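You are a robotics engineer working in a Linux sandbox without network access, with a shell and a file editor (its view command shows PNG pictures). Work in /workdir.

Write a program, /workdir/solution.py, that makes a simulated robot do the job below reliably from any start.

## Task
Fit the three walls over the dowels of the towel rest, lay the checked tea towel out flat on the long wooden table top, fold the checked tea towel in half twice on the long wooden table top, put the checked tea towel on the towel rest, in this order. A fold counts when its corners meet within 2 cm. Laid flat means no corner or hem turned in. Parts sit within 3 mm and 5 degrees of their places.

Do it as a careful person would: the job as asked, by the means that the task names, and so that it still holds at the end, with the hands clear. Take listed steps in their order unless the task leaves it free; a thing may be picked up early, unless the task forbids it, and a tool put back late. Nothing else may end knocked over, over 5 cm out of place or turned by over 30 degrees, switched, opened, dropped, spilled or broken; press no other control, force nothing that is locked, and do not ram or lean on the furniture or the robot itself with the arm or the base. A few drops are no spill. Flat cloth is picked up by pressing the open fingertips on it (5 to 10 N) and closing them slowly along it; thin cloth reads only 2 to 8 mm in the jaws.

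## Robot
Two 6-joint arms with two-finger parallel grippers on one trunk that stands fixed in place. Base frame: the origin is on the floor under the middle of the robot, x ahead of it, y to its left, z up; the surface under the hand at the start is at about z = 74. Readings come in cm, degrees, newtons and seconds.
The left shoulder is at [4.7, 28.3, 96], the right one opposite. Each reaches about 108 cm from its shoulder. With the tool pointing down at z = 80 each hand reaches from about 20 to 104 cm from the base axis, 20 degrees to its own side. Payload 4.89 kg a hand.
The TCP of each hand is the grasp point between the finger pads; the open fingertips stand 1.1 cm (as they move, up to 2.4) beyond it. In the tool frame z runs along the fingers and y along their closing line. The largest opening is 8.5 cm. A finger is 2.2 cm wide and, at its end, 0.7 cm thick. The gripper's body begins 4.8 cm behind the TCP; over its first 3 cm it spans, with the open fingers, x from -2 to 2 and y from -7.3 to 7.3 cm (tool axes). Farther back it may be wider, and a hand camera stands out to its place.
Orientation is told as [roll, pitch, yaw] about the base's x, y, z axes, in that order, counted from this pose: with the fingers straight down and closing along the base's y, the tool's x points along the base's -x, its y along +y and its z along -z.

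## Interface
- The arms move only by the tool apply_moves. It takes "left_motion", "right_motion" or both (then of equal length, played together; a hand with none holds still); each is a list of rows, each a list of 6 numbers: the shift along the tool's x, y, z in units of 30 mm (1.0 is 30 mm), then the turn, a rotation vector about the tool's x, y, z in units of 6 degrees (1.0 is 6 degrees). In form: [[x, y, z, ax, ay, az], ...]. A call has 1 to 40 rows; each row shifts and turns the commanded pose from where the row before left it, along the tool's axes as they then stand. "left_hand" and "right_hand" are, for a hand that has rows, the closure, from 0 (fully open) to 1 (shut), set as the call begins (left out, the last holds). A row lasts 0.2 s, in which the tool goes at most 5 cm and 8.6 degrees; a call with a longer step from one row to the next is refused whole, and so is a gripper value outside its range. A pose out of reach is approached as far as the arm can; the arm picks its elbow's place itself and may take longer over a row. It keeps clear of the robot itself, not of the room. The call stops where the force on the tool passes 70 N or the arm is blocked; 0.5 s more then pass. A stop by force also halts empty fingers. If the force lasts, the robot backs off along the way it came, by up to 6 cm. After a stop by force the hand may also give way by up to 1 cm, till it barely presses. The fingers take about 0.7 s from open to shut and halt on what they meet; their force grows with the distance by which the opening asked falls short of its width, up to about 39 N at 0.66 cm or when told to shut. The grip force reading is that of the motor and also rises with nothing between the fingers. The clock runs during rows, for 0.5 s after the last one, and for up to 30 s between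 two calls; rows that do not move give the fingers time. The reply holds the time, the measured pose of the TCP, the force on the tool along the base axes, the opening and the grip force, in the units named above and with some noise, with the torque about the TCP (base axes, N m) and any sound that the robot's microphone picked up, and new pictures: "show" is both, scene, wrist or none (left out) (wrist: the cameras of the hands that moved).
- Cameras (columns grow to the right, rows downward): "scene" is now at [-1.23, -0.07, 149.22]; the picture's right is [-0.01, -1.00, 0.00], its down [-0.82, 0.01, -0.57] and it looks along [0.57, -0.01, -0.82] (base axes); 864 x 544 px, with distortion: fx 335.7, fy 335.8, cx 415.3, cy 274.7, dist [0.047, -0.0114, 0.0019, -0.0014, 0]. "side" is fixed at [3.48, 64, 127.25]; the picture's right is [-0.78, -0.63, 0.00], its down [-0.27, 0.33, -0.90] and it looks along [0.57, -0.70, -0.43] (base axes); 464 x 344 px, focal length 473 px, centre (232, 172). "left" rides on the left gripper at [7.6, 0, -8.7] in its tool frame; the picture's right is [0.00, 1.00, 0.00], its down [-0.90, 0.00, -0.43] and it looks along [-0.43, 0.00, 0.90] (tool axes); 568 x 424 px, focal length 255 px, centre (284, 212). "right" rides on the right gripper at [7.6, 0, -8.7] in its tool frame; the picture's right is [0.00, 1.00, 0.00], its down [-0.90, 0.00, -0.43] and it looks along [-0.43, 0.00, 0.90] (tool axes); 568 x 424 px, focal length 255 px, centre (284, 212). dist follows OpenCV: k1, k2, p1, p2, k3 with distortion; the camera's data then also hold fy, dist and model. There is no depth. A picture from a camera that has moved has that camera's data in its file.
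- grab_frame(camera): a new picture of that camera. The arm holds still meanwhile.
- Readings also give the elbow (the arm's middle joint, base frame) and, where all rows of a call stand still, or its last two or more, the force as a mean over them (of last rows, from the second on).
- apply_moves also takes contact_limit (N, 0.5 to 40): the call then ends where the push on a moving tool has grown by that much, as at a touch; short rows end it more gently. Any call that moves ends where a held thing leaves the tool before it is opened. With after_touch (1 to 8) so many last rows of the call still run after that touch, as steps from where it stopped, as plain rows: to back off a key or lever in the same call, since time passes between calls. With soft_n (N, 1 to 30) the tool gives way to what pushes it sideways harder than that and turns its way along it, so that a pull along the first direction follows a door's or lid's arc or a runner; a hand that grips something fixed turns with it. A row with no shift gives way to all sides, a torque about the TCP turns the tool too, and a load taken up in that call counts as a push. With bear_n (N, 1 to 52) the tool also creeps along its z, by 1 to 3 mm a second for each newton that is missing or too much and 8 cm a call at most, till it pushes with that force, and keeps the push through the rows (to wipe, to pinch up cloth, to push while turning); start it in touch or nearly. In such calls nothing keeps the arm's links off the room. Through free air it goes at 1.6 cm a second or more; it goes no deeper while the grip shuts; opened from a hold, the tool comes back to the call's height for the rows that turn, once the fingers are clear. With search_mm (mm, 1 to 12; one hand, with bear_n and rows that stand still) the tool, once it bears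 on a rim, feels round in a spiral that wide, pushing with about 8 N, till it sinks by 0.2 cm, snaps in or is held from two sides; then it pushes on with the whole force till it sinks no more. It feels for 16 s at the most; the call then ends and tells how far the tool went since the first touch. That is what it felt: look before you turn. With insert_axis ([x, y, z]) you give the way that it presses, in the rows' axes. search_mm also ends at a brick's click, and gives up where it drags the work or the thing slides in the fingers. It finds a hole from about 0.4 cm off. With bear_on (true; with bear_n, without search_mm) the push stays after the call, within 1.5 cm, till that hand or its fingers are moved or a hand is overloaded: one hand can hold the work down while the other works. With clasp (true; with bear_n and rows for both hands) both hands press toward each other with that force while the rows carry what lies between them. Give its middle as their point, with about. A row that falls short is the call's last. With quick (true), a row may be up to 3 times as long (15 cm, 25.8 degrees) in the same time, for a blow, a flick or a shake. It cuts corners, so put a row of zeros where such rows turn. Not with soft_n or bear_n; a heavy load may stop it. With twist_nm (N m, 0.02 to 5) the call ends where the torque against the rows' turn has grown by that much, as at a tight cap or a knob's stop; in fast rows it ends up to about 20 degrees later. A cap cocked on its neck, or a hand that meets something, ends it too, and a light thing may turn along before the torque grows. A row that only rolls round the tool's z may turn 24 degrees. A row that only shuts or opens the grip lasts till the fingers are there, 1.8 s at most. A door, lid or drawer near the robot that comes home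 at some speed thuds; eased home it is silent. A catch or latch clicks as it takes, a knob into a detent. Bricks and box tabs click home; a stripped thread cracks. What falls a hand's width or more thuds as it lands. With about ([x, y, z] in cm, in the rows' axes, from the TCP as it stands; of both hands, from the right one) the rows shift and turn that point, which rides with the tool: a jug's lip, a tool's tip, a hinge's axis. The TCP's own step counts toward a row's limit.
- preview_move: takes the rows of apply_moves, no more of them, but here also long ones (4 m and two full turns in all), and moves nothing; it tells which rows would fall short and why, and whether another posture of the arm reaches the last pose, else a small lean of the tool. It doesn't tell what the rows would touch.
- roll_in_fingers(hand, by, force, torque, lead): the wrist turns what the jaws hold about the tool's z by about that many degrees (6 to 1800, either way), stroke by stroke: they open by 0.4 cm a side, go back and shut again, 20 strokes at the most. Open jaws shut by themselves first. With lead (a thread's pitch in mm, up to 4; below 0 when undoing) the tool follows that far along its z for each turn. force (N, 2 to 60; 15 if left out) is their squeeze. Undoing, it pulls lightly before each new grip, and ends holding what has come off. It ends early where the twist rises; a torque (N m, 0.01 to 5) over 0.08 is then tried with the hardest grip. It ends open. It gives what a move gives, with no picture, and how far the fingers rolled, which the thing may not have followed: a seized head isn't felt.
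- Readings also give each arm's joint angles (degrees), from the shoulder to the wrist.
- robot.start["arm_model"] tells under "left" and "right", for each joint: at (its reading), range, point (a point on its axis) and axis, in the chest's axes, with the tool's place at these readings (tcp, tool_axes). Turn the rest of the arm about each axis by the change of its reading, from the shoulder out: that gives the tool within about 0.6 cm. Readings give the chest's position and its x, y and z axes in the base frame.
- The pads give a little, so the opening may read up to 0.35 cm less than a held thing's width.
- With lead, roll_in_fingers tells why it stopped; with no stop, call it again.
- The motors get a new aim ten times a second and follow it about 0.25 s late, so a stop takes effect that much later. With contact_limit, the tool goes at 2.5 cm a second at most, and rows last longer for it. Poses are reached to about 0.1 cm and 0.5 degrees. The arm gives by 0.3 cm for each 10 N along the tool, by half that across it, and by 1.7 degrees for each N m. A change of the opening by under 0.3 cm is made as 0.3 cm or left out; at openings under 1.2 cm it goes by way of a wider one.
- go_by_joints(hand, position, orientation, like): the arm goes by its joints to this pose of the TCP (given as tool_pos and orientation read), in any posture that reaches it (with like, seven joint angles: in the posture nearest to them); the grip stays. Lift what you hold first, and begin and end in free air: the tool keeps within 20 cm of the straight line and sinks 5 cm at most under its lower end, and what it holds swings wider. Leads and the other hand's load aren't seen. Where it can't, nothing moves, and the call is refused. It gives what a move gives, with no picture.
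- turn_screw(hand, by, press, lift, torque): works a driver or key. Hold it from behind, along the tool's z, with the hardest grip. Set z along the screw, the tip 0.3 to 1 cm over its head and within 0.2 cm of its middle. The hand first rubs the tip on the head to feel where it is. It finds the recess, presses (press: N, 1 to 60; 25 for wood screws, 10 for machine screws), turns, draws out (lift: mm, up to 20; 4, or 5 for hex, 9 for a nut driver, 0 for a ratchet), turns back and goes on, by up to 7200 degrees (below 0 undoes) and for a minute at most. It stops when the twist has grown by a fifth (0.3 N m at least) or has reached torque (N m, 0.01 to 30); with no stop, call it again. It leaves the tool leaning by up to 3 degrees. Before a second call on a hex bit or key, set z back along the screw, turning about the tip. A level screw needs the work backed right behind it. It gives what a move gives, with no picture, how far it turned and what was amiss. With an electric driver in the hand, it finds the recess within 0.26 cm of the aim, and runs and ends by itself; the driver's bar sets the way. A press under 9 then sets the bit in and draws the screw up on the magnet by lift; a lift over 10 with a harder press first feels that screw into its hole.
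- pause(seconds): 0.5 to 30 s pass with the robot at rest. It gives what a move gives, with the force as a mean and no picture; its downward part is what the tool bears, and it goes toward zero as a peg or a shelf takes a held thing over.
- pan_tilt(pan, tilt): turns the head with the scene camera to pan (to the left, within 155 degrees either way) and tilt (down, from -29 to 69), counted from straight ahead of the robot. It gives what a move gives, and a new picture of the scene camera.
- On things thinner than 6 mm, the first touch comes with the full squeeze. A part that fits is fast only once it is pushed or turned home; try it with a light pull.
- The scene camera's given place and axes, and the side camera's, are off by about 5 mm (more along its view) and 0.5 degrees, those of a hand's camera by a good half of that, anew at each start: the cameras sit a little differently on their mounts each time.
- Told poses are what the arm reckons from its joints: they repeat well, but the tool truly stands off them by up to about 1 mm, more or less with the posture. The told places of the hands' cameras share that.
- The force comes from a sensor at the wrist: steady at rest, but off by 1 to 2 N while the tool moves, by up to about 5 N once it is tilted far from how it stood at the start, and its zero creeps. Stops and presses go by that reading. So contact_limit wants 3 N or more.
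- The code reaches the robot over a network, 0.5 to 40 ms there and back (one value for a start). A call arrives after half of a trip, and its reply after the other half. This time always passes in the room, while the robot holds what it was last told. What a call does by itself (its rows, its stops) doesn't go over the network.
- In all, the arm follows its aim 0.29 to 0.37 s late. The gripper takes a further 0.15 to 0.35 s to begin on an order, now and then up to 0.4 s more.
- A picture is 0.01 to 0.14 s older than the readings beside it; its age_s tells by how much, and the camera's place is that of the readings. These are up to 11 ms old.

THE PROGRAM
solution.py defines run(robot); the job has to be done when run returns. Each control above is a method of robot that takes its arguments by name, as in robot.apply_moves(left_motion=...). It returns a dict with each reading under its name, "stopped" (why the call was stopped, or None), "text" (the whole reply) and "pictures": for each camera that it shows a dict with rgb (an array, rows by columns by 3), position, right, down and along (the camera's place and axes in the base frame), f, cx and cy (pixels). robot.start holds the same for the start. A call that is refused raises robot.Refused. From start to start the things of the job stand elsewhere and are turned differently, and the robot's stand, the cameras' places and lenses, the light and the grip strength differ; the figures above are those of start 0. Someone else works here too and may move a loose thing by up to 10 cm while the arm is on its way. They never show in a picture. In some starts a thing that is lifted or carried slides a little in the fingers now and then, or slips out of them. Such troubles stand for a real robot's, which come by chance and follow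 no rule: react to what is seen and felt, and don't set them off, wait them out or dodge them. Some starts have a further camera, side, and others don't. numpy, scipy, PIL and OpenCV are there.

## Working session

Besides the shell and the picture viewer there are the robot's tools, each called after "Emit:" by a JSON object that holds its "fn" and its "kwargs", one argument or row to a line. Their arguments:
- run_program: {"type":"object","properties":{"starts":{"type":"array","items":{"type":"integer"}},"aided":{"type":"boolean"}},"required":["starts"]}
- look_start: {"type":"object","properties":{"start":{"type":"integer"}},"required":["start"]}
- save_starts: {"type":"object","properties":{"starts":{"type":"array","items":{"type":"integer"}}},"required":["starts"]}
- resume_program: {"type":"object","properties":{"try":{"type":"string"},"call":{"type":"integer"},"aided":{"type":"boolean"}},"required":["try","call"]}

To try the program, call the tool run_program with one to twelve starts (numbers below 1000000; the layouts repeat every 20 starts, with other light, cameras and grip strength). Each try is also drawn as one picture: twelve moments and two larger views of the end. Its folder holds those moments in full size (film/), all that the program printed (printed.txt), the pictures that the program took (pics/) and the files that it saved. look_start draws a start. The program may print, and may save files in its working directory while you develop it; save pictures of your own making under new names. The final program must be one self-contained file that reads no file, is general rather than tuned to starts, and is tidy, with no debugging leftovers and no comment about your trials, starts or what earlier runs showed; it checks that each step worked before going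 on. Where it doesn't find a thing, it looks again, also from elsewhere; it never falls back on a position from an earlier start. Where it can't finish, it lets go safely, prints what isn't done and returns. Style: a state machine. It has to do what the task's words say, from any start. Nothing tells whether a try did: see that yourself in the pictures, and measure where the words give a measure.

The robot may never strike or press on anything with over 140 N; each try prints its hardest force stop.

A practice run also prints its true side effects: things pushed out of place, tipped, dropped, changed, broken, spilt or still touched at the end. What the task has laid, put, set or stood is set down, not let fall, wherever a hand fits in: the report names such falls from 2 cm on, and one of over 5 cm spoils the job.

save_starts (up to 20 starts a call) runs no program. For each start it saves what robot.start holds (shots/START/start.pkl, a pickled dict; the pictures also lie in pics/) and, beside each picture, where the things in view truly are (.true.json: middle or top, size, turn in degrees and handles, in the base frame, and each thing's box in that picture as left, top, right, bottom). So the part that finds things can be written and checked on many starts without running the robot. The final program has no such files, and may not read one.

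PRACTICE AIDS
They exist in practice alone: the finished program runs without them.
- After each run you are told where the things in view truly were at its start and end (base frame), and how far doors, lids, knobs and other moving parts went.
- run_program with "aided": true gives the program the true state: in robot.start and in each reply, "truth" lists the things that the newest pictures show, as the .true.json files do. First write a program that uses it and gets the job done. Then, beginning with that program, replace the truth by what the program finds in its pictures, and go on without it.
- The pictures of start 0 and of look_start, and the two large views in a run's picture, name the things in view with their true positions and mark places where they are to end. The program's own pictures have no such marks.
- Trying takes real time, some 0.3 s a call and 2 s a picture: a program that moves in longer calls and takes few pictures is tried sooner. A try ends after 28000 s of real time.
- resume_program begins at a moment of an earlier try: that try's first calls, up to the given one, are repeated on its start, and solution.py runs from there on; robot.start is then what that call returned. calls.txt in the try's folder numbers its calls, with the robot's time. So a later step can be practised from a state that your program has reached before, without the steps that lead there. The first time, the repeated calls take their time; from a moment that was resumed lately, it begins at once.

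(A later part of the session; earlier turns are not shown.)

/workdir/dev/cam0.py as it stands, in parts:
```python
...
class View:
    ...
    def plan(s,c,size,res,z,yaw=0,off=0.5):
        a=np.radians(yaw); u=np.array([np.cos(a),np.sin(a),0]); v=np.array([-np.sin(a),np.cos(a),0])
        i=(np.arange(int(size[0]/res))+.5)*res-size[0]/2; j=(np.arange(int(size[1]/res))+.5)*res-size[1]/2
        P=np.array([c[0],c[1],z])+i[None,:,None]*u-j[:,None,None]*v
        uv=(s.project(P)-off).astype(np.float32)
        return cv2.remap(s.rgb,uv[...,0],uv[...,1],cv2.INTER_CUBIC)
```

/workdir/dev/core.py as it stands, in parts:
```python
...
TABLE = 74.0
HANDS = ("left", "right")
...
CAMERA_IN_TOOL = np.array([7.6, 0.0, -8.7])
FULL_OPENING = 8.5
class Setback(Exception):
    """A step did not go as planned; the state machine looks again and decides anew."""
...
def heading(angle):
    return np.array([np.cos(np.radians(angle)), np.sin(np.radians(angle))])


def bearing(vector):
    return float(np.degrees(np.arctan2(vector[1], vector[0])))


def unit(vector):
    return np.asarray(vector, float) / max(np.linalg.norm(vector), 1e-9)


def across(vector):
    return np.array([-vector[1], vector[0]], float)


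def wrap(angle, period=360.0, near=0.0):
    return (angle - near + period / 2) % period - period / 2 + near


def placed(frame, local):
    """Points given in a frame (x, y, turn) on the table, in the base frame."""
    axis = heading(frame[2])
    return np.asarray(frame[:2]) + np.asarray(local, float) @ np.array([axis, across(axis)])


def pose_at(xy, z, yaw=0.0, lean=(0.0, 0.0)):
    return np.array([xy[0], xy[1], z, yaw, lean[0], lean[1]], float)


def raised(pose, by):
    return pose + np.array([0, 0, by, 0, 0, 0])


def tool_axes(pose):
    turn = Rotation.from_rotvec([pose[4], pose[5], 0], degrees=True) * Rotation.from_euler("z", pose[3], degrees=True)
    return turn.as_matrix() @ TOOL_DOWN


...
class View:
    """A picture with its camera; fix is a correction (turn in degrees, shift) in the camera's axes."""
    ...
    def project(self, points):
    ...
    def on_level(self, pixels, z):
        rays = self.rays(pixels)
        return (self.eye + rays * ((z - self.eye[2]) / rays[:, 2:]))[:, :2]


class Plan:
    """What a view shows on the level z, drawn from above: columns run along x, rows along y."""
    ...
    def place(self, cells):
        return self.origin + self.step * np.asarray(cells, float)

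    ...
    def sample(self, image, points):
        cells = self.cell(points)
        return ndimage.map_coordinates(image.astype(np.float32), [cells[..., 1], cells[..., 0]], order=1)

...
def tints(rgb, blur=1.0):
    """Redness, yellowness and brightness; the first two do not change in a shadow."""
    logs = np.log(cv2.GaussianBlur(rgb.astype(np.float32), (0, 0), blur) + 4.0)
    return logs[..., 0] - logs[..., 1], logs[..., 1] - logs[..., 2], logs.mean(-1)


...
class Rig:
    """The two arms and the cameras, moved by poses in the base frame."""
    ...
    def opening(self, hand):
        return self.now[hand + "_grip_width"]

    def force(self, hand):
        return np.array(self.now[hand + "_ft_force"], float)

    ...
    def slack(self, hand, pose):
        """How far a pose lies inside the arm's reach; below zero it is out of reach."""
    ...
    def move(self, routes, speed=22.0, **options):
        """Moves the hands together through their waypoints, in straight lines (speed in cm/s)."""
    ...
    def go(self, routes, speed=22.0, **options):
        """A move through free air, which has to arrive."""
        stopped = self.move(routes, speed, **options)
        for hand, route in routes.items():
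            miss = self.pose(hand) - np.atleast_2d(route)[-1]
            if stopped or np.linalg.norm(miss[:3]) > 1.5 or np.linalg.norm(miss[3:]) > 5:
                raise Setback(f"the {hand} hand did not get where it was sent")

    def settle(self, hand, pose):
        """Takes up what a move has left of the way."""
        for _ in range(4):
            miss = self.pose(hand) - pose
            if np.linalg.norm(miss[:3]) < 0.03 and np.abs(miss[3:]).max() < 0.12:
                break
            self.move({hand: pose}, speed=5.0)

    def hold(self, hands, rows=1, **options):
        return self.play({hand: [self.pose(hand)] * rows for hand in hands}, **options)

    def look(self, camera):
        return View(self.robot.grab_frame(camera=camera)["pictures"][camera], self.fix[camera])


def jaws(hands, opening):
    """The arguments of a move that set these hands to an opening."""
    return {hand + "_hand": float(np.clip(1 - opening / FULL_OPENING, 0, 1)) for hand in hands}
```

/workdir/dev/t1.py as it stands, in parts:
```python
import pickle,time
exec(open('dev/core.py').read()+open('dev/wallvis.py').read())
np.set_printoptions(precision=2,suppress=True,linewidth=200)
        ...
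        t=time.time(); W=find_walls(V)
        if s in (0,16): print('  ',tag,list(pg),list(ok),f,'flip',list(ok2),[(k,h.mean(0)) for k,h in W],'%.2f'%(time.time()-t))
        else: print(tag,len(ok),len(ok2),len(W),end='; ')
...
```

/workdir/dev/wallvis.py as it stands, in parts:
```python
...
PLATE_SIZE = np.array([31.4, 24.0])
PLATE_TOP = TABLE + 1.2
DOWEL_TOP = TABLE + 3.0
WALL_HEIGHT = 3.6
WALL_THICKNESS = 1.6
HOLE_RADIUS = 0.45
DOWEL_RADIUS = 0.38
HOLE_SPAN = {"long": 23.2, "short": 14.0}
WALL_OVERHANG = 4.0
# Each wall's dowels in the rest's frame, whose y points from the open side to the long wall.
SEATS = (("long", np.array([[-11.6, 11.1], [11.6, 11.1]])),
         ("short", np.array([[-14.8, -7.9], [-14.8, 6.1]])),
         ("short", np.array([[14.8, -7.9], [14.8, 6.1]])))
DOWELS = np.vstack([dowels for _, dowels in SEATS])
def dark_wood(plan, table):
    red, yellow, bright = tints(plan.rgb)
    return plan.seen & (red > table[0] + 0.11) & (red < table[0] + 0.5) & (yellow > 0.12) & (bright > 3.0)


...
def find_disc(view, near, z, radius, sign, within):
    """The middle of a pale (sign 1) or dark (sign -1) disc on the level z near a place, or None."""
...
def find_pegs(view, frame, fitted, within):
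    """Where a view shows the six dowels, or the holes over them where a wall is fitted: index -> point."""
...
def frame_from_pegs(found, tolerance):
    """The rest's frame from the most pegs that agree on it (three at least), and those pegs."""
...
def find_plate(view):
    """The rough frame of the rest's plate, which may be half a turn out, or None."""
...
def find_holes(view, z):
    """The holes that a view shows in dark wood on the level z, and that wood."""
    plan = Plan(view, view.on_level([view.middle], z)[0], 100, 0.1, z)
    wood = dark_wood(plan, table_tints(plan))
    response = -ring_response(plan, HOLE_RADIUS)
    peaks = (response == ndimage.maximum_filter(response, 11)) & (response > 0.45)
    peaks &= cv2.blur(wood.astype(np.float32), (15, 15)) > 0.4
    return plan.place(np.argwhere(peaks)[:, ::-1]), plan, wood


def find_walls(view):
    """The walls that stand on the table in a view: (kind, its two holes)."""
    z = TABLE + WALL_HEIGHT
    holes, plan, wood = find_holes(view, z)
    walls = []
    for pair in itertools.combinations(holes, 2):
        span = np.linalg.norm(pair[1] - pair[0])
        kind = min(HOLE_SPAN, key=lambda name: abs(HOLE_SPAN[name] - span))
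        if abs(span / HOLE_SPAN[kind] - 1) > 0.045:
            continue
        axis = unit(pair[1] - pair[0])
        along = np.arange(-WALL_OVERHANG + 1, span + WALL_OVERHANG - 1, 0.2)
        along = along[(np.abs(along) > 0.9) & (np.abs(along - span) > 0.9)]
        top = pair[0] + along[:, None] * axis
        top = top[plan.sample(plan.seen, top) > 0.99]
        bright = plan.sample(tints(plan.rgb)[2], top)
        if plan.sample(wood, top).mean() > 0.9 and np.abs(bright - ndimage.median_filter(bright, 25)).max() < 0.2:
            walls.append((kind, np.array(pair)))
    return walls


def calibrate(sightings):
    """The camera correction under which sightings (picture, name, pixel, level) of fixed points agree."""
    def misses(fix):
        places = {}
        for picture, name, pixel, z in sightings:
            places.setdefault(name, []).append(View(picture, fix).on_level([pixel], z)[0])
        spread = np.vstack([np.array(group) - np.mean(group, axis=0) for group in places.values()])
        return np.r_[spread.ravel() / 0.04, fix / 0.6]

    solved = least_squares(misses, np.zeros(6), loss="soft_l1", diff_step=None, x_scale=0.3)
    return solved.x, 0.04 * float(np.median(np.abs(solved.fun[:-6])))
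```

View /workdir/v/a.png

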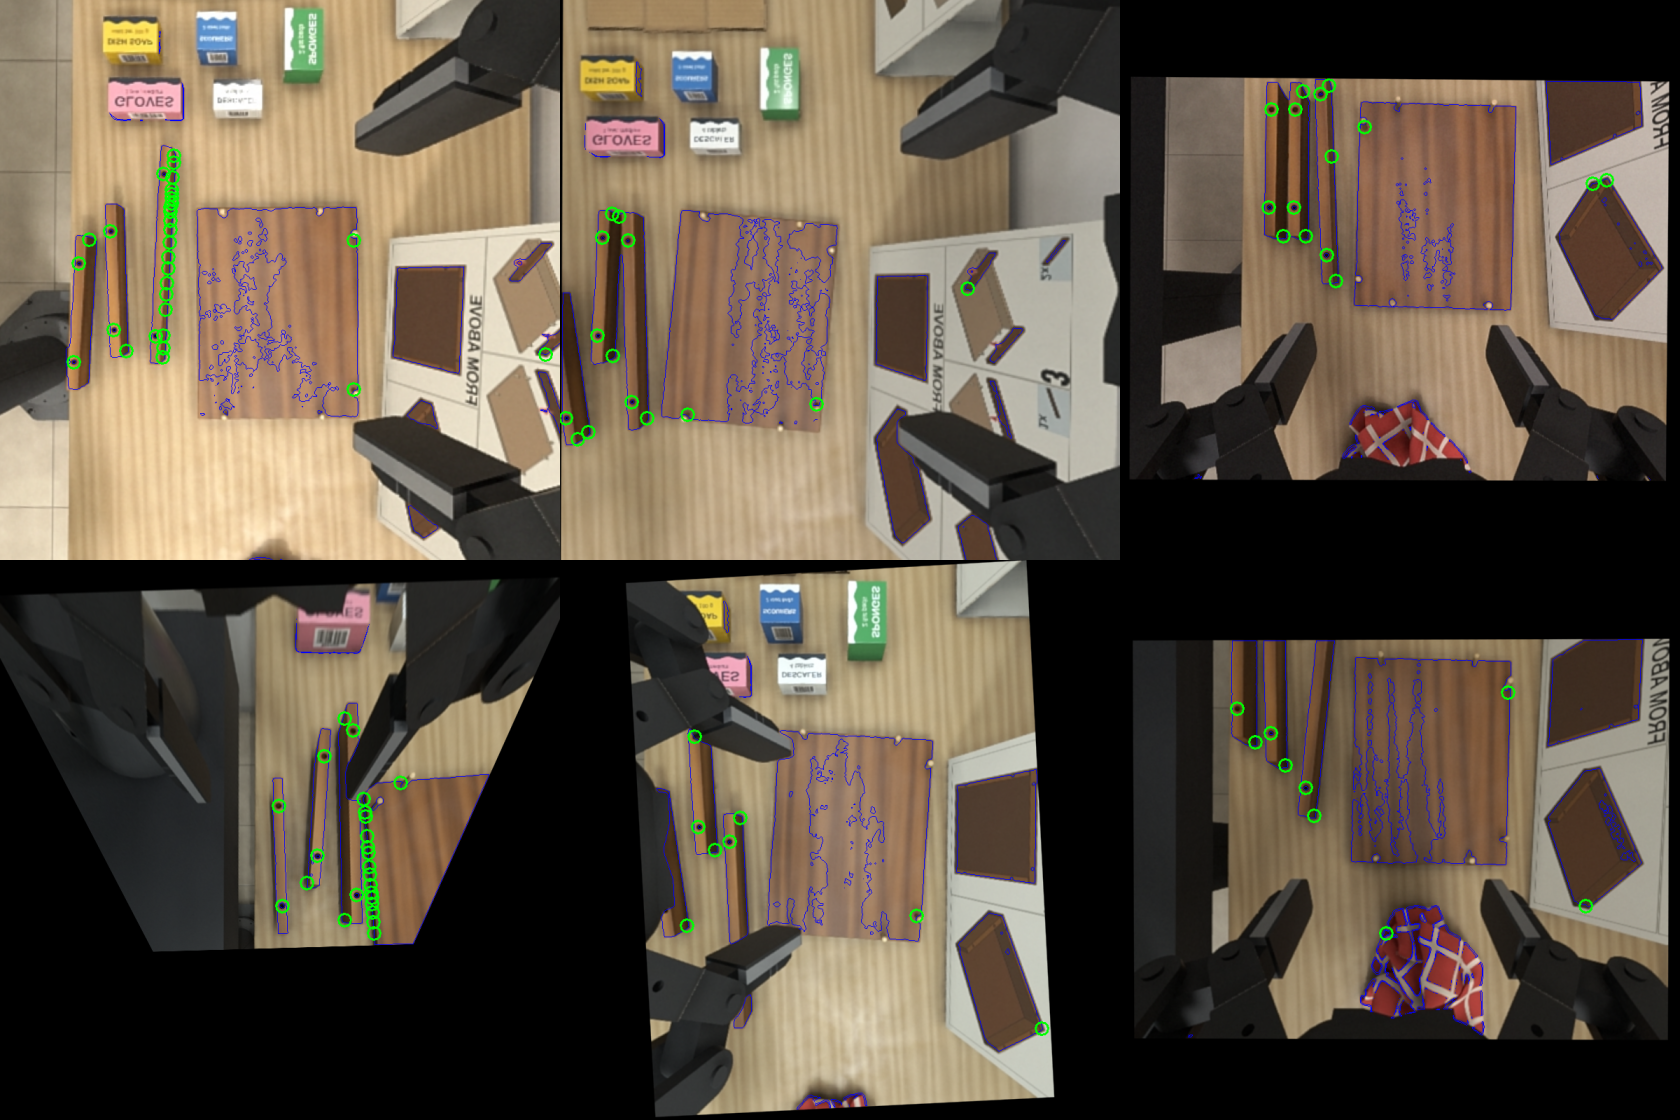

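```bash
cd /workdir; python3 - <<'EOF'
import re
s=open('dev/wallvis.py').read()
s=s.replace('''    return plan.seen & (red > table[0] + 0.11) & (red < table[0] + 0.5) & (yellow > 0.12) & (bright > 3.0)''','''    red, yellow = red - table[0], yellow - table[1]
    return (plan.seen & (red > 0.04) & (red < 0.5) & (red - 0.4 * yellow > 0.075) & (yellow > -0.2)
            & (bright > 3.0))''')
s=s.replace('"long": 23.2','"long": 23.0').replace('[[-11.6, 11.1], [11.6, 11.1]]','[[-11.5, 11.1], [11.5, 11.1]]')
s=s.replace('''    peaks &= cv2.blur(wood.astype(np.float32), (15, 15)) > 0.4
    return plan.place(np.argwhere(peaks)[:, ::-1]), plan, wood
''','''    holes = plan.place(np.argwhere(peaks)[:, ::-1])
    rims = holes[:, None] + 0.65 * heading(np.arange(0, 360, 30)).T
    bright = tints(plan.rgb)[2]
    dark = plan.sample(bright, rims).min(1) > plan.sample(bright, holes) + 0.25
    return holes[dark & (plan.sample(wood, rims).mean(1) > 0.7)], plan, wood
''')
s=s.replace('''    def misses(fix):
        places = {}
        for picture, name, pixel, z in sightings:
            places.setdefault(name, []).append(View(picture, fix).on_level([pixel], z)[0])
        spread = np.vstack([np.array(group) - np.mean(group, axis=0) for group in places.values()])
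        return np.r_[spread.ravel() / 0.04, fix / 0.6]

    solved = least_squares(misses, np.zeros(6), loss="soft_l1", diff_step=None, x_scale=0.3)
    return solved.x, 0.04 * float(np.median(np.abs(solved.fun[:-6])))''','''    def misses(unknowns):
        fix, pegs = unknowns[:6], placed(unknowns[6:], DOWELS)
        off = [View(view.picture, fix).on_level([view.project(point)], point[2])[0] - pegs[index]
               for view, found in sightings for index, point in found.items()]
        return np.r_[np.ravel(off) / 0.04, fix / 0.6]

    solved = least_squares(misses, np.r_[np.zeros(6), frame], loss="soft_l1", x_scale=0.3)
    return solved.x[:6], solved.x[6:], 0.04 * float(np.percentile(np.abs(solved.fun[:-6]), 85))''')
s=s.replace('''def calibrate(sightings):
    """The camera correction under which sightings (picture, name, pixel, level) of fixed points agree."""''','''def calibrate(sightings, frame):
    """The camera's correction and the rest's frame that explain sightings (view, pegs), and what is left."""''')
open('dev/wallvis.py','w').write(s)
t=open('dev/t1.py').read()
t=t[:t.index("        if s in (0,16)")]+'''        err=[min(np.linalg.norm(h.mean(0)-w['centre'][:2]) for w in ws if w['name'].startswith(k)) for k,h in W]
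        a=find_plate(V)
        print(tag,len(ok),len(ok2),np.round(err,1),'-' if a is None else '%.1f'%np.linalg.norm(a[:2]-fr[:2]),end='; ')
        sight.append((V,ok))
    print('\\n   ',calibrate(sight,fr))
for s in range(20):
    st=pickle.load(open(f'shots/{s}/start.pkl','rb')); import json
    r=json.load(open(f'shots/{s}/pics/000_scene.true.json'))['things'][0]
    a=find_plate(View(st['pictures']['scene'])); print(s, None if a is None else (a[:2]-r['centre'][:2], round(wrap(a[2]-r['yaw'],180))),end=' ')
'''
open('dev/t1.py','w').write(t)
EOF
python3 dev/t1.py
```

```text
0 [ 59.5 -20.5 -85. ] scene [ 57.5  -20.05  93.  ] 0.40 survey [ 59.6  -20.35  96.  ]
survey 6 0 [ 0.2  0.2 26. ] 0.2; mid 6 0 [0.3 0.3 0.2] 0.5; rest0 6 0 [] 0.2; rest90 6 0 [0.2 0.3 0.3] 0.3; rest-90 6 0 [0.3 0.3 0.4] 0.4; hover 0 0 [0.3] 0.2; hover 0 0 [0.2] -; hover 0 0 [0.3 0.3] -; 
    (array([-0.02, -0.25,  0.56, -0.17, -0.04, -0.07]), array([ 59.61, -20.49, -85.15]), 0.04707656632363744)
1 [ 50.6 -16.2 -89. ] scene [ 50.6  -16.75  90.  ] 0.37 survey [ 50.   -16.15  90.  ]
survey 6 0 [0.7] 0.6; mid 6 0 [0.3 0.3 0.3] 0.3; rest0 6 0 [] 0.1; rest90 6 0 [] 0.4; rest-90 6 0 [0.1 0.  0.1] 0.3; hover 3 0 [0.1] 0.3; hover 0 0 [0.1 0.1] -; hover 0 0 [0.2] -; 
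    (array([-0.3 , -0.39,  0.8 , -0.14, -0.15,  0.01]), array([ 50.52, -16.28, -89.61]), 0.07647591030448675)
6 [ 63.9 -26.7  89. ] scene [ 63.5  -26.05  90.  ] 0.38 survey [ 63.8  -26.35  90.  ]
survey 6 0 [0.5 0.5 0.6] 0.4; mid 6 0 [0.3 0.4 0.4] 0.4; rest0 6 0 [0.3] 0.4; rest90 6 4 [0.7] 0.7; rest-90 6 0 [] 0.6; hover 6 0 [] 0.6; hover 6 0 [] 0.6; hover 6 0 [] 0.6; 
    (array([-0.11, -0.22, -0.03, -0.24, -0.15,  0.08]), array([ 63.76, -26.66,  88.91]), 0.05882929834557249)
10 [ 80.9 -15.   84. ] scene [ 81.5  -14.35  84.  ] 0.38 survey [ 81.2  -14.95  84.  ]
survey 5 0 [0.2 0.1 0.1] 0.3; mid 5 0 [0.2] 0.3; rest0 5 0 [0.2] 0.3; rest90 5 0 [0.2 0.2 0.2] 0.5; rest-90 5 0 [0.2] 0.4; hover 3 0 [0.3 0.2] -; hover 0 0 [0.3] -; hover 0 0 [0.4 0.2] -; 
    (array([ 0.23,  0.03,  0.14, -0.25, -0.01,  0.16]), array([ 80.95, -15.05,  83.91]), 0.03605270339741784)
13 [ 70.6 -21.3 -91. ] scene [ 69.8  -21.25  90.  ] 0.39 survey [ 71.   -20.95  90.  ]
survey 6 0 [0.4 0.4 0.3] 0.5; mid 6 0 [0.4 0.4 0.4] 0.5; rest0 6 0 [0.3] 0.4; rest90 6 0 [0.6] 0.6; rest-90 6 0 [0.6] 0.6; hover 0 0 [] -; hover 0 0 [0.7 0.4] -; hover 0 0 [0.6 0.5] -; 
    (array([-0.07, -0.4 ,  0.25, -0.04, -0.51,  0.19]), array([ 70.57, -21.33, -90.67]), 0.04132600267356884)
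16 [ 49.7 -23.6  85. ] scene [ 49.7  -24.25  87.  ] 0.40 survey [ 50.   -23.65  87.  ]
survey 6 0 [0.3] 0.3; mid 6 0 [0.3 0.4 0.3] 0.3; rest0 6 0 [0.3] 0.3; rest90 6 0 [0.3 0.3] 0.6; rest-90 6 0 [0.5 0.6] 0.7; hover 3 0 [0.3 0.4] -; hover 3 0 [0.2 0.3] -; hover 0 0 [0.4 0.3] -; 
    (array([ 0.21, -0.06,  0.63,  0.02, -0.29,  0.2 ]), array([ 49.66, -23.61,  84.96]), 0.08259184577440096)
19 [ 59.2 -17.7  91. ] scene [ 59.6  -18.25  90.  ] 0.39 survey [ 59.6  -17.95  90.  ]
survey 6 0 [ 0.4  0.4  0.5 29.2] 0.5; mid 6 0 [0.4 0.4 1.3 0.5] 0.5; rest0 6 0 [0.3] 0.5; rest90 6 0 [0.5 0.4 1.6 0.4] 0.7; rest-90 5 0 [0.6 1.1 0.5] 0.4; hover 5 0 [0.5 1.2 1.2 0.5] 0.4; hover 5 0 [0.6 0.5] 0.4; hover 6 0 [0.6 1.1 0.5] 0.4; 
    (array([ 0.39,  0.01,  0.31,  0.13, -0.1 ,  0.11]), array([ 59.26, -17.55,  91.39]), 0.03911091676239628)
29 [ 61.6 -28.4 -86. ] scene [ 62.   -29.05  93.  ] 0.39 survey [ 61.7  -28.45  93.  ]
survey 6 0 [0.3 0.3 0.2] 0.1; mid 6 0 [0.3 0.4 0.2] 0.1; rest0 6 0 [] 0.4; rest90 6 0 [0.3 0.3 0.3] 0.6; rest-90 5 0 [] 0.4; hover 5 0 [] 0.4; hover 5 0 [] 0.4; hover 5 0 [] 0.4; 
    (array([-0.07, -0.11,  0.01, -0.03, -0.33, -0.39]), array([ 61.52, -28.43, -86.15]), 0.03685157535905823)
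0 (array([-2.  ,  0.45]), -2) 1 (array([ 0.  , -0.55]), -1) 2 (array([-0.9 , -1.25]), 0) 3 (array([ 0.9 , -0.25]), 0) 4 (array([0.8 , 0.35]), 2) 5 (array([ 0.5 , -0.55]), -1) 6 (array([-0.4 ,  0.65]), 1) 7 (array([-0.9 ,  0.25]), 1) 8 (array([-1.7 , -0.55]), 0) 9 (array([ 0.4 , -0.65]), -1) 10 (array([0.6 , 0.65]), 0) 11 (array([ 0.8 , -1.15]), 0) 12 (array([-0.5 , -0.95]), -2) 13 (array([-0.8 ,  0.05]), 1) 14 (array([0.9 , 0.25]), 0) 15 (array([ 1.3 , -0.05]), -1) 16 (array([ 0.  , -0.65]), 2) 17 (array([ 1.4 , -0.35]), 1) 18 (array([-0.3 , -0.45]), 1) 19 (array([ 0.4 , -0.55]), -1) 
```

```bash
cd /workdir; cat > dev/t3.py <<'EOF'
import pickle,time
exec(open('dev/core.py').read()+open('dev/wallvis.py').read())
np.set_printoptions(precision=3,suppress=True,linewidth=200)
for s in [0,1,6,13,16,19,29]:
    tr,v=pickle.load(open(f'runs/004_start{s}/views.pkl','rb'))
    r=tr[0]; fr=np.array([*r['centre'][:2],r['yaw']])
    S=[]
    for tag,rd,p in v[:5]:
        V=View(p); f,ok=frame_from_pegs(find_pegs(V,fr,(),1.2),0.35); S.append((V,ok))
    def mis(u,mode):
        pegs=placed(u[6:9],DOWELS); o=[]
        for k,(V,f) in enumerate(S):
            p=dict(V.picture)
            if mode&1: p['f']=p['f']*(1+u[9]*0.01); p['dist']=[u[10]*0.01,0,0,0,0]
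            W=View(p,u[:6])
            for i,P in f.items(): o.append(W.on_level([V.project(P)],P[2]+(u[11] if mode&2 else 0))[0]-pegs[i]+(u[12+2*k:14+2*k] if mode&4 else 0))
        return np.r_[np.ravel(o)/0.04,u[:6]/0.6,u[9:12]/2,u[12:]/0.1]
    for mode in (0,1,2,4,5):
        so=least_squares(mis,np.r_[np.zeros(6),fr,np.zeros(13)],args=(mode,))
        print(s,mode,'rms %.3f'%(0.04*np.sqrt(np.mean(so.fun[:-19]**2))),so.x[:6],so.x[9:12],so.x[12:] if mode==4 else '')
EOF
python3 dev/t3.py
```

```text
0 0 rms 0.032 [-0.027 -0.255  0.574 -0.169 -0.041 -0.076] [0. 0. 0.] 
0 1 rms 0.031 [ 0.014 -0.259  0.625 -0.177 -0.018 -0.129] [0.08  0.242 0.   ] 
0 2 rms 0.032 [-0.021 -0.25   0.549 -0.167 -0.037  0.012] [ 0.     0.    -0.086] 
0 4 rms 0.026 [-0.016 -0.208  0.297 -0.141 -0.031 -0.074] [ 0.  0. -0.] [ 0.023  0.017 -0.028 -0.026 -0.026  0.021  0.022  0.015  0.008 -0.027]
0 5 rms 0.026 [-0.102 -0.212  0.254 -0.13  -0.085 -0.044] [-0.039 -0.256 -0.   ] 
1 0 rms 0.047 [-0.441 -0.315  0.636 -0.149 -0.245 -0.032] [0. 0. 0.] 
1 1 rms 0.039 [-0.471 -0.22   0.531 -0.19  -0.25  -0.256] [ 0.859 -0.682  0.   ] 
1 2 rms 0.037 [-0.296 -0.229  0.422 -0.159 -0.144  1.628] [ 0.     0.    -1.636] 
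1 4 rms 0.032 [-0.187 -0.182  0.434 -0.196 -0.059  0.015] [ 0.  0. -0.] [ 0.134 -0.019 -0.036 -0.006 -0.059 -0.014 -0.036  0.009 -0.003  0.03 ]
1 5 rms 0.030 [-0.226 -0.143  0.429 -0.221 -0.078 -0.168] [ 0.537 -0.147  0.   ] 
6 0 rms 0.047 [-0.2   -0.214  0.042 -0.262 -0.218  0.061] [0. 0. 0.] 
6 1 rms 0.045 [-0.286 -0.215 -0.037 -0.257 -0.27   0.278] [-0.363 -0.813  0.   ] 
6 2 rms 0.031 [ 0.031 -0.22  -0.043 -0.247 -0.066  1.809] [ 0.     0.    -1.706] 
6 4 rms 0.025 [-0.015 -0.22   0.042 -0.254 -0.085  0.102] [-0.  0. -0.] [ 0.095 -0.011 -0.077  0.021 -0.021  0.011  0.025 -0.028 -0.022  0.007]
6 5 rms 0.024 [ 0.044 -0.231  0.054 -0.245 -0.048  0.166] [-0.217  0.225  0.   ] 
13 0 rms 0.031 [-0.059 -0.411  0.256 -0.035 -0.506  0.191] [0. 0. 0.] 
13 1 rms 0.030 [-0.1   -0.468  0.103  0.031 -0.527  0.358] [-0.309 -0.418  0.   ] 
13 2 rms 0.031 [-0.046 -0.425  0.191 -0.014 -0.498  0.402] [ 0.     0.    -0.209] 
13 4 rms 0.028 [-0.051 -0.426  0.193 -0.013 -0.491  0.194] [-0. -0. -0.] [ 0.018 -0.002 -0.014  0.003  0.005  0.018  0.004 -0.026 -0.015  0.007]
13 5 rms 0.027 [-0.143 -0.454  0.102  0.02  -0.552  0.334] [-0.249 -0.463 -0.   ] 
16 0 rms 0.041 [ 0.063 -0.09   0.363  0.098 -0.419  0.144] [0. 0. 0.] 
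16 1 rms 0.038 [ 0.109 -0.068  0.346  0.087 -0.382  0.004] [ 0.55  -0.333  0.   ] 
16 2 rms 0.037 [ 0.164 -0.056  0.304  0.087 -0.35   1.121] [ 0.     0.    -0.956] 
16 4 rms 0.029 [ 0.203  0.097  0.159  0.014 -0.313  0.174] [-0.  0. -0.] [ 0.08  -0.003 -0.021 -0.046 -0.012 -0.004 -0.049 -0.001  0.002  0.054]
16 5 rms 0.028 [ 0.199  0.114  0.154  0.004 -0.312  0.042] [ 0.393 -0.087 -0.   ] 
19 0 rms 0.030 [ 0.385 -0.022  0.343  0.155 -0.107  0.102] [0. 0. 0.] 
19 1 rms 0.030 [ 0.321 -0.041  0.299  0.173 -0.149  0.208] [-0.196 -0.375  0.   ] 
19 2 rms 0.030 [ 0.373 -0.026  0.36   0.156 -0.115 -0.015] [0.    0.    0.115] 
19 4 rms 0.028 [ 0.336 -0.005  0.271  0.149 -0.136  0.095] [-0. -0.  0.] [-0.003 -0.004  0.003  0.015  0.008  0.009  0.    -0.034 -0.008  0.014]
19 5 rms 0.027 [ 0.187 -0.024  0.159  0.174 -0.237  0.22 ] [-0.234 -0.565 -0.   ] 
29 0 rms 0.024 [-0.083 -0.102  0.052 -0.046 -0.332 -0.384] [0. 0. 0.] 
29 1 rms 0.023 [-0.052 -0.112  0.074 -0.04  -0.313 -0.467] [0.138 0.324 0.   ] 
29 2 rms 0.024 [-0.079 -0.101  0.051 -0.046 -0.33  -0.352] [ 0.     0.    -0.031] 
29 4 rms 0.023 [-0.095 -0.123  0.053 -0.031 -0.342 -0.389] [ 0. -0.  0.] [-0.006  0.002  0.001  0.004  0.006 -0.014 -0.009  0.009  0.008 -0.   ]
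29 5 rms 0.022 [ 0.073 -0.166  0.063  0.004 -0.229 -0.499] [ 0.189  0.64  -0.   ] 
```

```bash
cd /workdir; python3 - <<'EOF'
s=open('dev/wallvis.py').read()
a=s.index('def find_walls'); b=s.index('def calibrate')
s=s[:a]+'''def find_walls(view):
    """The walls that stand on the table in a view, as (kind, its two holes)."""
    holes, plan, wood = find_holes(view, TABLE + WALL_HEIGHT)
    red, _, bright = tints(plan.rgb)
    matches = []
    for pair in itertools.combinations(range(len(holes)), 2):
        first, second = holes[list(pair)]
        span = np.linalg.norm(second - first)
        kind = min(HOLE_SPAN, key=lambda name: abs(HOLE_SPAN[name] - span))
        if abs(span / HOLE_SPAN[kind] - 1) > 0.035:
            continue
        axis = unit(second - first)
        along = np.arange(-WALL_OVERHANG + 1, span + WALL_OVERHANG - 1, 0.2)
        top = first + along[(np.abs(along) > 0.9) & (np.abs(along - span) > 0.9), None] * axis
        top = top[plan.sample(plan.seen, top) > 0.99]
        strips = {side: top + side * across(axis) for side in (-1.15, -0.4, 0, 0.4, 1.15)}

        def contrast(a, b):
            return sum(weight * np.abs(plan.sample(tint, strips[a]) - plan.sample(tint, strips[b]))
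                       for tint, weight in ((bright, 1), (red, 2)))

        unevenness = np.percentile(contrast(-0.4, 0.4), 85)
        edges = min(np.median(contrast(-1.15, -0.4)), np.median(contrast(1.15, 0.4)))
        if plan.sample(wood, top).mean() > 0.85 and unevenness < 0.25 and edges > 0.07:
            matches.append((unevenness, pair, kind))
    walls, used = [], set()
    for _, pair, kind in sorted(matches):
        if used.isdisjoint(pair):
            used.update(pair)
            walls.append((kind, holes[list(pair)]))
    return walls


def find_held_wall(view, pose, hole_x, top):
    """The held wall's hole under the camera and the wall's direction, or None.

    hole_x is how far from the grip the hole is expected, top the level of the wall's top face.
    """
    axis = tool_axes(pose)[:2, 0]
    found = [find_disc(view, pose[:2] + (hole_x + shift) * axis, top, HOLE_RADIUS, -1, 0.8) for shift in (0, -1.3, 1.3)]
    hole = next((place for place in found if place is not None), None)
    if hole is None:
        return None
    plan = Plan(view, pose[:2] + 5 * axis, 12, 0.02, top)
    along = np.arange(2.0, 9.0, 0.1)
    sideways = np.arange(-1.2, 1.201, 0.02)
    grid = pose[:2] + along[:, None, None] * axis + sideways[:, None] * across(axis)
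    red, _, bright = tints(plan.rgb, 1.5)
    steps = sum(weight * np.abs(np.gradient(plan.sample(tint, grid), axis=1)) for tint, weight in ((bright, 1), (red, 2)))
    best = (0.0, 0.0)
    for turn in np.arange(-1.5, 1.501, 0.03):
        middle = (hole - pose[:2]) @ across(axis) + (along - (hole - pose[:2]) @ axis) * np.radians(turn)
        score = sum(ndimage.map_coordinates(steps, [np.arange(len(along)), (middle + edge + 1.2) / 0.02], order=1).mean()
                    for edge in np.r_[-0.82:-0.77:0.02, 0.78:0.83:0.02])
        best = max(best, (score, turn))
    return hole, bearing(axis) + best[1]


'''+s[b:]
open('dev/wallvis.py','w').write(s)
EOF
cat > dev/walls.py <<'EOF'


# ---------------------------------------------------------------- fitting the walls

GRIP_LEVEL = TABLE + 3.9
CARRY_LEVEL = TABLE + 10.5
TRAVEL_LEVEL = TABLE + 32.0


class Joiner:
    """Finds the towel rest and fits its walls with the right hand."""

    hand = "right"

    def __init__(self, rig):
        self.rig = rig
        self.frame = None
        self.fitted = set()

    def look_from(self, eye, z, yaw, **options):
        """A picture with the hand's camera over the place eye."""
        pose = pose_at(np.asarray(eye) + CAMERA_IN_TOOL[0] * heading(yaw), z, yaw)
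        while self.rig.slack(self.hand, pose) < 0 and np.linalg.norm(pose[:2] - [40, -25]) > 5:
            pose[:2] += unit([40, -25] - pose[:2])
        self.travel(pose, **options)
        return self.rig.look(self.hand)

    def travel(self, pose, **options):
        """Rises, crosses and sinks to a pose."""
        here = self.rig.pose(self.hand)
        level = max(here[2], pose[2])
        route = [raised(here, level - here[2]), raised(pose, level - pose[2]), pose]
        self.rig.go({self.hand: route}, **options)

    def lookouts(self):
        """Pictures from one place after another, to search in."""
        for x, y, yaw in ((38, -24, 0), (55, -24, 0), (22, -24, 0), (45, -5, 0), (45, -42, 0), (55, -45, 90)):
            yield self.look_from((x, y), TABLE + 42, yaw, **jaws([self.hand], FULL_OPENING))

    def read_pegs(self, view, frames, within=1.2, tolerance=0.35):
        """The frame, of those offered, under which a view shows most pegs, made exact; and these pegs."""
        readings = [frame_from_pegs(find_pegs(view, frame, self.fitted, within), tolerance) for frame in frames]
        return max(readings, key=lambda reading: len(reading[1]))

    def find_rest(self):
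        """Finds the plate and which way round it lies."""
        for view in itertools.chain([self.rig.look("scene")], self.lookouts()):
            rough = find_plate(view)
            if rough is None:
                continue
            for back, z in ((14, 26), (8, 33)):
                view = self.look_from(rough[:2] - [back, 0], TABLE + z, 0)
                closer = find_plate(view)
                rough = rough if closer is None else closer
                frame, pegs = self.read_pegs(view, [rough, rough + [0, 0, 180]])
                if len(pegs) >= 5:
                    self.frame = frame
                    return
        raise Setback("the towel rest was not found")

    def calibrate_camera(self):
        """Learns how the hand's camera really sits from the pegs, seen from several sides."""
        sightings = []
        for back, z, yaw in ((12, 36, 0), (12, 17, 0), (12, 20, 90), (12, 32, 90), (12, 30, -90), (12, 19, -90)):
            view = self.look_from(self.frame[:2] - back * heading(yaw) - [3 * abs(yaw) / 90, 0], TABLE + z, yaw)
            sightings.append((view, self.read_pegs(view, [self.frame])[1]))
        if sum(len(pegs) >= 3 for _, pegs in sightings) < 5:
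            raise Setback("the dowels were not seen from all sides")
        fix, frame, left_over = calibrate(sightings, self.frame)
        note("calibrated", fix, frame, left_over, [len(p) for _, p in sightings])  # DEV
        if left_over > 0.15:
            raise Setback("the towel rest did not keep its place while it was measured")
        self.rig.fix[self.hand], self.frame = fix, frame

    def inspect(self):
        """Looks down on the rest, and learns where it lies and which walls sit on it."""
        for back, z in ((11, 24), (6, 30), (15, 30)):
            view = self.look_from(self.frame[:2] - [back, 0], TABLE + z, 0, **jaws([self.hand], FULL_OPENING))
            holes = find_pegs(view, self.frame, range(3), 0.6)
            self.fitted = {seat for seat in range(3) if 2 * seat in holes and 2 * seat + 1 in holes}
            frame, pegs = self.read_pegs(view, [self.frame], tolerance=0.2)
            note("inspect", frame, list(pegs), self.fitted, [np.round(placed(frame, DOWELS[i]) - p[:2], 2) for i, p in pegs.items()])  # DEV
            if len(pegs) == 6:
                self.frame = frame
                return
        raise Setback("the towel rest is not as it was left")

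    def loose(self, walls, kind):
        """Those walls of a kind that do not stand on the rest."""
        inside = lambda point: (np.abs(placed([0, 0, -self.frame[2]], point - self.frame[:2])) < PLATE_SIZE / 2).all()
        return [holes for name, holes in walls if name == kind and not inside(holes.mean(0))]

    def find_wall(self, kind):
        for view in itertools.chain((self.look_from(self.frame[:2] - [back, 0], TABLE + 30, 0) for back in (30,)),
                                    self.lookouts()):
            walls = self.loose(find_walls(view), kind)
            if walls:
                return min(walls, key=lambda holes: np.linalg.norm(holes.mean(0) - self.frame[:2]))
        raise Setback(f"no loose {kind} wall was found")

    def grip_pose(self, holes, z, near_yaw):
        """Where the hand holds a wall so that its camera looks down into one hole."""
        yaw = wrap(bearing(holes[1] - holes[0]), 180, near_yaw)
        off_middle = max(np.linalg.norm(holes[1] - holes[0]) / 2 - 8.3, 0)
        return pose_at(holes.mean(0) - off_middle * heading(yaw), z, yaw)

    def pick_wall(self, kind):
        rig, hand = self.rig, self.hand
        holes = self.find_wall(kind)
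        for _ in range(4):
            self.travel(self.grip_pose(holes, TABLE + 17, -80), **jaws([hand], FULL_OPENING))
            walls = self.loose(find_walls(rig.look(hand)), kind)
            if not walls:
                holes = self.find_wall(kind)
                continue
            aimed, holes = holes, min(walls, key=lambda wall: np.linalg.norm(wall.mean(0) - holes.mean(0)))
            if np.linalg.norm(holes.mean(0) - aimed.mean(0)) < 1.0:
                break
        else:
            raise Setback(f"the {kind} wall could not be made out from close by")
        grip = self.grip_pose(holes, GRIP_LEVEL, -80)
        rig.go({hand: raised(grip, 3.5)}, **jaws([hand], 2.8))
        rig.settle(hand, raised(grip, 3.5))
        if rig.move({hand: grip}, contact_limit=8):
            raise Setback("the fingers met something beside the wall")
        rig.settle(hand, grip)
        rig.hold([hand], **jaws([hand], 0))
        self.top_over_grip = TABLE + WALL_HEIGHT - rig.pose(hand)[2]
        rig.go({hand: raised(grip, CARRY_LEVEL - GRIP_LEVEL)}, speed=12)
        self.check_grip()

    def check_grip(self):
        if not WALL_THICKNESS - 0.5 < self.rig.opening(self.hand) < WALL_THICKNESS + 0.3:
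            raise Setback("the wall is not in the fingers")

    def aim_wall(self, seat):
        """Carries the held wall over the rest and returns the pose at which it is seated."""
        rig, hand = self.rig, self.hand
        kind, dowels = SEATS[seat]
        near_yaw = -80 if kind == "long" else 10
        grip = self.grip_pose(placed(self.frame, dowels), CARRY_LEVEL, near_yaw)
        inward = np.r_[unit(placed([0, 0, self.frame[2]], [0, -1] if kind == "long" else [-dowels[0, 0], 0])), 0, 0, 0, 0]
        rig.go({hand: [grip + 9 * inward, raised(grip + 9 * inward, 9)]}, speed=15)
        self.check_grip()
        frame, pegs = self.read_pegs(rig.look(hand), [self.frame], within=0.6, tolerance=0.12)
        note("aim high", frame, list(pegs), self.frame)  # DEV
        if frame is None:
            raise Setback("the towel rest has moved")
        self.frame = frame
        grip = self.grip_pose(placed(frame, dowels), CARRY_LEVEL, near_yaw)
        rig.go({hand: grip + 3 * inward}, speed=15)
        view, pose = rig.look(hand), rig.pose(hand)
        near, far = sorted(placed(frame, dowels), key=lambda dowel: dowel @ heading(grip[3]))
        held = find_held_wall(view, pose, np.linalg.norm(near - grip[:2]), pose[2] + self.top_over_grip)
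        dowel = find_disc(view, near, DOWEL_TOP, DOWEL_RADIUS, 1, 0.4)
        if held is None or dowel is None:
            raise Setback("the hole and its dowel were not both seen")
        hole, direction = held
        turn = wrap(bearing(near - far) - direction)
        note("aim low", "dowel off", dowel - near, "hole in tool", placed([0, 0, -pose[3]], hole - pose[:2]), "wall dir", wrap(direction - pose[3] - 180), "turn", turn)  # DEV
        return pose_at(dowel - placed([0, 0, turn], hole - pose[:2]), PLATE_TOP + WALL_HEIGHT - self.top_over_grip, pose[3] + turn)

    def seat_wall(self, seated):
        rig, hand = self.rig, self.hand
        over = raised(seated, DOWEL_TOP - PLATE_TOP + 0.5)
        rig.go({hand: [raised(over, CARRY_LEVEL - over[2]), over]}, speed=10)
        rig.settle(hand, over)
        rig.move({hand: raised(seated, -0.3)}, speed=2.5, contact_limit=8)
        note("inserted", rig.pose(hand) - seated, rig.force(hand), rig.now[hand + "_moment"])  # DEV
        if rig.pose(hand)[2] > seated[2] + 1.2:
            rig.hold([hand], 2, bear_n=18, search_mm=3)
            note("searched", rig.pose(hand) - seated, rig.force(hand), rig.now["text"][-300:])  # DEV
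        rig.hold([hand], 6, bear_n=20)
        note("pressed", rig.pose(hand) - seated, rig.force(hand), rig.now[hand + "_moment"])  # DEV
        if rig.pose(hand)[2] > seated[2] + 0.25:
            raise Setback("the wall did not go down over its dowels")
        rig.hold([hand], **jaws([hand], 3.0))
        rig.go({hand: raised(rig.pose(hand), 8)}, speed=12)

    def fit_wall(self, seat):
        self.pick_wall(SEATS[seat][0])
        self.seat_wall(self.aim_wall(seat))
EOF
cat > dev/devtools.py <<'EOF'
import time as _time, pickle as _pickle
np.set_printoptions(precision=2, suppress=True, linewidth=220)
_LOG = open("log.txt", "w")
_T0 = _time.time()
_STATE = {"calls": 0, "t": 0.0}
def note(*a):
    print("[%4.0f|%5.1f]" % (_time.time() - _T0, _STATE["t"]), *[("%.2f" % x if isinstance(x, float) else x) for x in a], file=_LOG); _LOG.flush()
_TR = open("trace.txt", "w")
def trace(rig, control, arguments):
    n = rig.now; _STATE["t"] = n["time"]
    hs = [h for h in HANDS if h + "_motion" in arguments]
    o = {k: v for k, v in arguments.items() if not k.endswith("motion")}
    print("%.1f" % n["time"], control, [len(arguments[h + "_motion"]) for h in hs], o, *["%s %s F%s w%.2f g%.0f" % (h[0], rig.pose(h), rig.force(h), rig.opening(h), n[h + "_grasp_force"]) for h in hs], n["stopped"] or "", n.get("sound", ""), file=_TR); _TR.flush()
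    extra = [l for l in n["text"].split("\n") if not l.startswith(("time", "left", "right", "chest", "head"))]
    if extra: print("     ", extra, file=_TR)
EOF
cat > dev/w1.py <<'EOF'
def run(robot):
    rig = Rig(robot)
    rig.go({"left": pose_at((40, 45), 110), "right": pose_at((42, -55), 110)})
    j = Joiner(rig)
    try:
        j.find_rest(); note("rest", j.frame)
        j.calibrate_camera()
        for seat in range(3):
            j.fit_wall(seat)
            j.inspect()
    except Setback as e:
        note("SETBACK", e); print(e)
EOF
cat dev/core.py dev/wallvis.py dev/walls.py dev/devtools.py dev/w1.py > solution.py; python3 dev/t1.py | grep -v '^  ' | cut -c1-260
```

```text
0 [ 59.5 -20.5 -85. ] scene [ 57.5  -20.05  93.  ] 0.41 survey [ 59.6  -20.35  96.  ]
survey 6 0 [0.2 0.2] 0.2; mid 6 0 [0.3 0.3 0.2] 0.5; rest0 6 0 [] 0.2; rest90 6 0 [0.3 0.3 0.2] 0.3; rest-90 6 0 [0.3 0.3 0.4] 0.4; hover 0 0 [0.2 0.3] 0.2; hover 0 0 [0.2] -; hover 0 0 [0.3 0.3] -; 
1 [ 50.6 -16.2 -89. ] scene [ 50.6  -16.75  90.  ] 0.40 survey [ 50.   -16.15  90.  ]
survey 6 0 [0.7] 0.6; mid 6 0 [0.3 0.3 0.3] 0.3; rest0 6 0 [] 0.1; rest90 6 0 [] 0.4; rest-90 6 0 [0.1 0.  0.1] 0.3; hover 3 0 [0.2 0.1] 0.3; hover 0 0 [0.1 0.1] -; hover 0 0 [0.1 0.2] -; 
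6 [ 63.9 -26.7  89. ] scene [ 63.5  -26.05  90.  ] 0.40 survey [ 63.8  -26.35  90.  ]
survey 6 0 [0.5 0.5 0.6] 0.4; mid 6 0 [0.4 0.3 0.4] 0.4; rest0 6 0 [0.3] 0.4; rest90 6 4 [0.7] 0.7; rest-90 6 0 [0.6] 0.6; hover 6 0 [0.7] 0.6; hover 6 0 [0.7] 0.6; hover 6 0 [0.6] 0.6; 
10 [ 80.9 -15.   84. ] scene [ 81.5  -14.35  84.  ] 0.38 survey [ 81.2  -14.95  84.  ]
survey 5 0 [0.1 0.2 0.1] 0.3; mid 5 0 [0.2] 0.3; rest0 5 0 [0.2 0.2] 0.3; rest90 5 0 [0.2 0.2 0.2] 0.5; rest-90 5 0 [0.2] 0.4; hover 3 0 [0.3 0.3 0.2] -; hover 0 0 [0.3] -; hover 0 0 [0.2 0.4] -; 
13 [ 70.6 -21.3 -91. ] scene [ 69.8  -21.25  90.  ] 0.40 survey [ 71.   -20.95  90.  ]
survey 6 0 [0.4 0.3 0.4] 0.5; mid 6 0 [0.4 0.4 0.4] 0.5; rest0 6 0 [] 0.4; rest90 6 0 [0.6] 0.6; rest-90 6 0 [0.6] 0.6; hover 0 0 [0.4 0.6] -; hover 0 0 [0.4 0.4 0.7] -; hover 0 0 [0.5 0.6] -; 
16 [ 49.7 -23.6  85. ] scene [ 49.7  -24.25  87.  ] 0.38 survey [ 50.   -23.65  87.  ]
survey 6 0 [0.3] 0.3; mid 6 0 [0.4 0.3 0.3] 0.3; rest0 6 0 [0.3] 0.3; rest90 6 0 [0.3 0.3] 0.6; rest-90 6 0 [0.6 0.5 0.6] 0.7; hover 3 0 [0.3 0.4] -; hover 3 0 [0.3 0.2] -; hover 0 0 [0.4 0.3] -; 
19 [ 59.2 -17.7  91. ] scene [ 59.6  -18.25  90.  ] 0.40 survey [ 59.6  -17.95  90.  ]
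survey 6 0 [0.5 0.4] 0.5; mid 6 0 [0.4 0.5 0.4] 0.5; rest0 6 0 [0.3] 0.5; rest90 6 0 [0.4 0.5 0.4] 0.7; rest-90 5 0 [0.5 0.5 0.6] 0.4; hover 5 0 [0.4 0.5 0.5] 0.4; hover 5 0 [0.5 0.5 0.6] 0.4; hover 6 0 [0.5 0.5 0.6] 0.4; 
29 [ 61.6 -28.4 -86. ] scene [ 62.   -29.05  93.  ] 0.39 survey [ 61.7  -28.45  93.  ]
survey 6 0 [0.2 0.3 0.3] 0.1; mid 6 0 [0.4 0.2 0.3] 0.1; rest0 6 0 [] 0.4; rest90 6 0 [0.3 0.3 0.3] 0.6; rest-90 5 0 [] 0.4; hover 5 0 [] 0.4; hover 5 0 [] 0.4; hover 5 0 [] 0.4; 
0 (array([-2.  ,  0.45]), -2) 1 (array([ 0.  , -0.55]), -1) 2 (array([-0.9 , -1.25]), 0) 3 (array([ 0.9 , -0.25]), 0) 4 (array([0.8 , 0.35]), 2) 5 (array([ 0.5 , -0.55]), -1) 6 (array([-0.4 ,  0.65]), 1) 7 (array([-0.9 ,  0.25]), 1) 8 (array([-1.7 , -0.55]), 0
```

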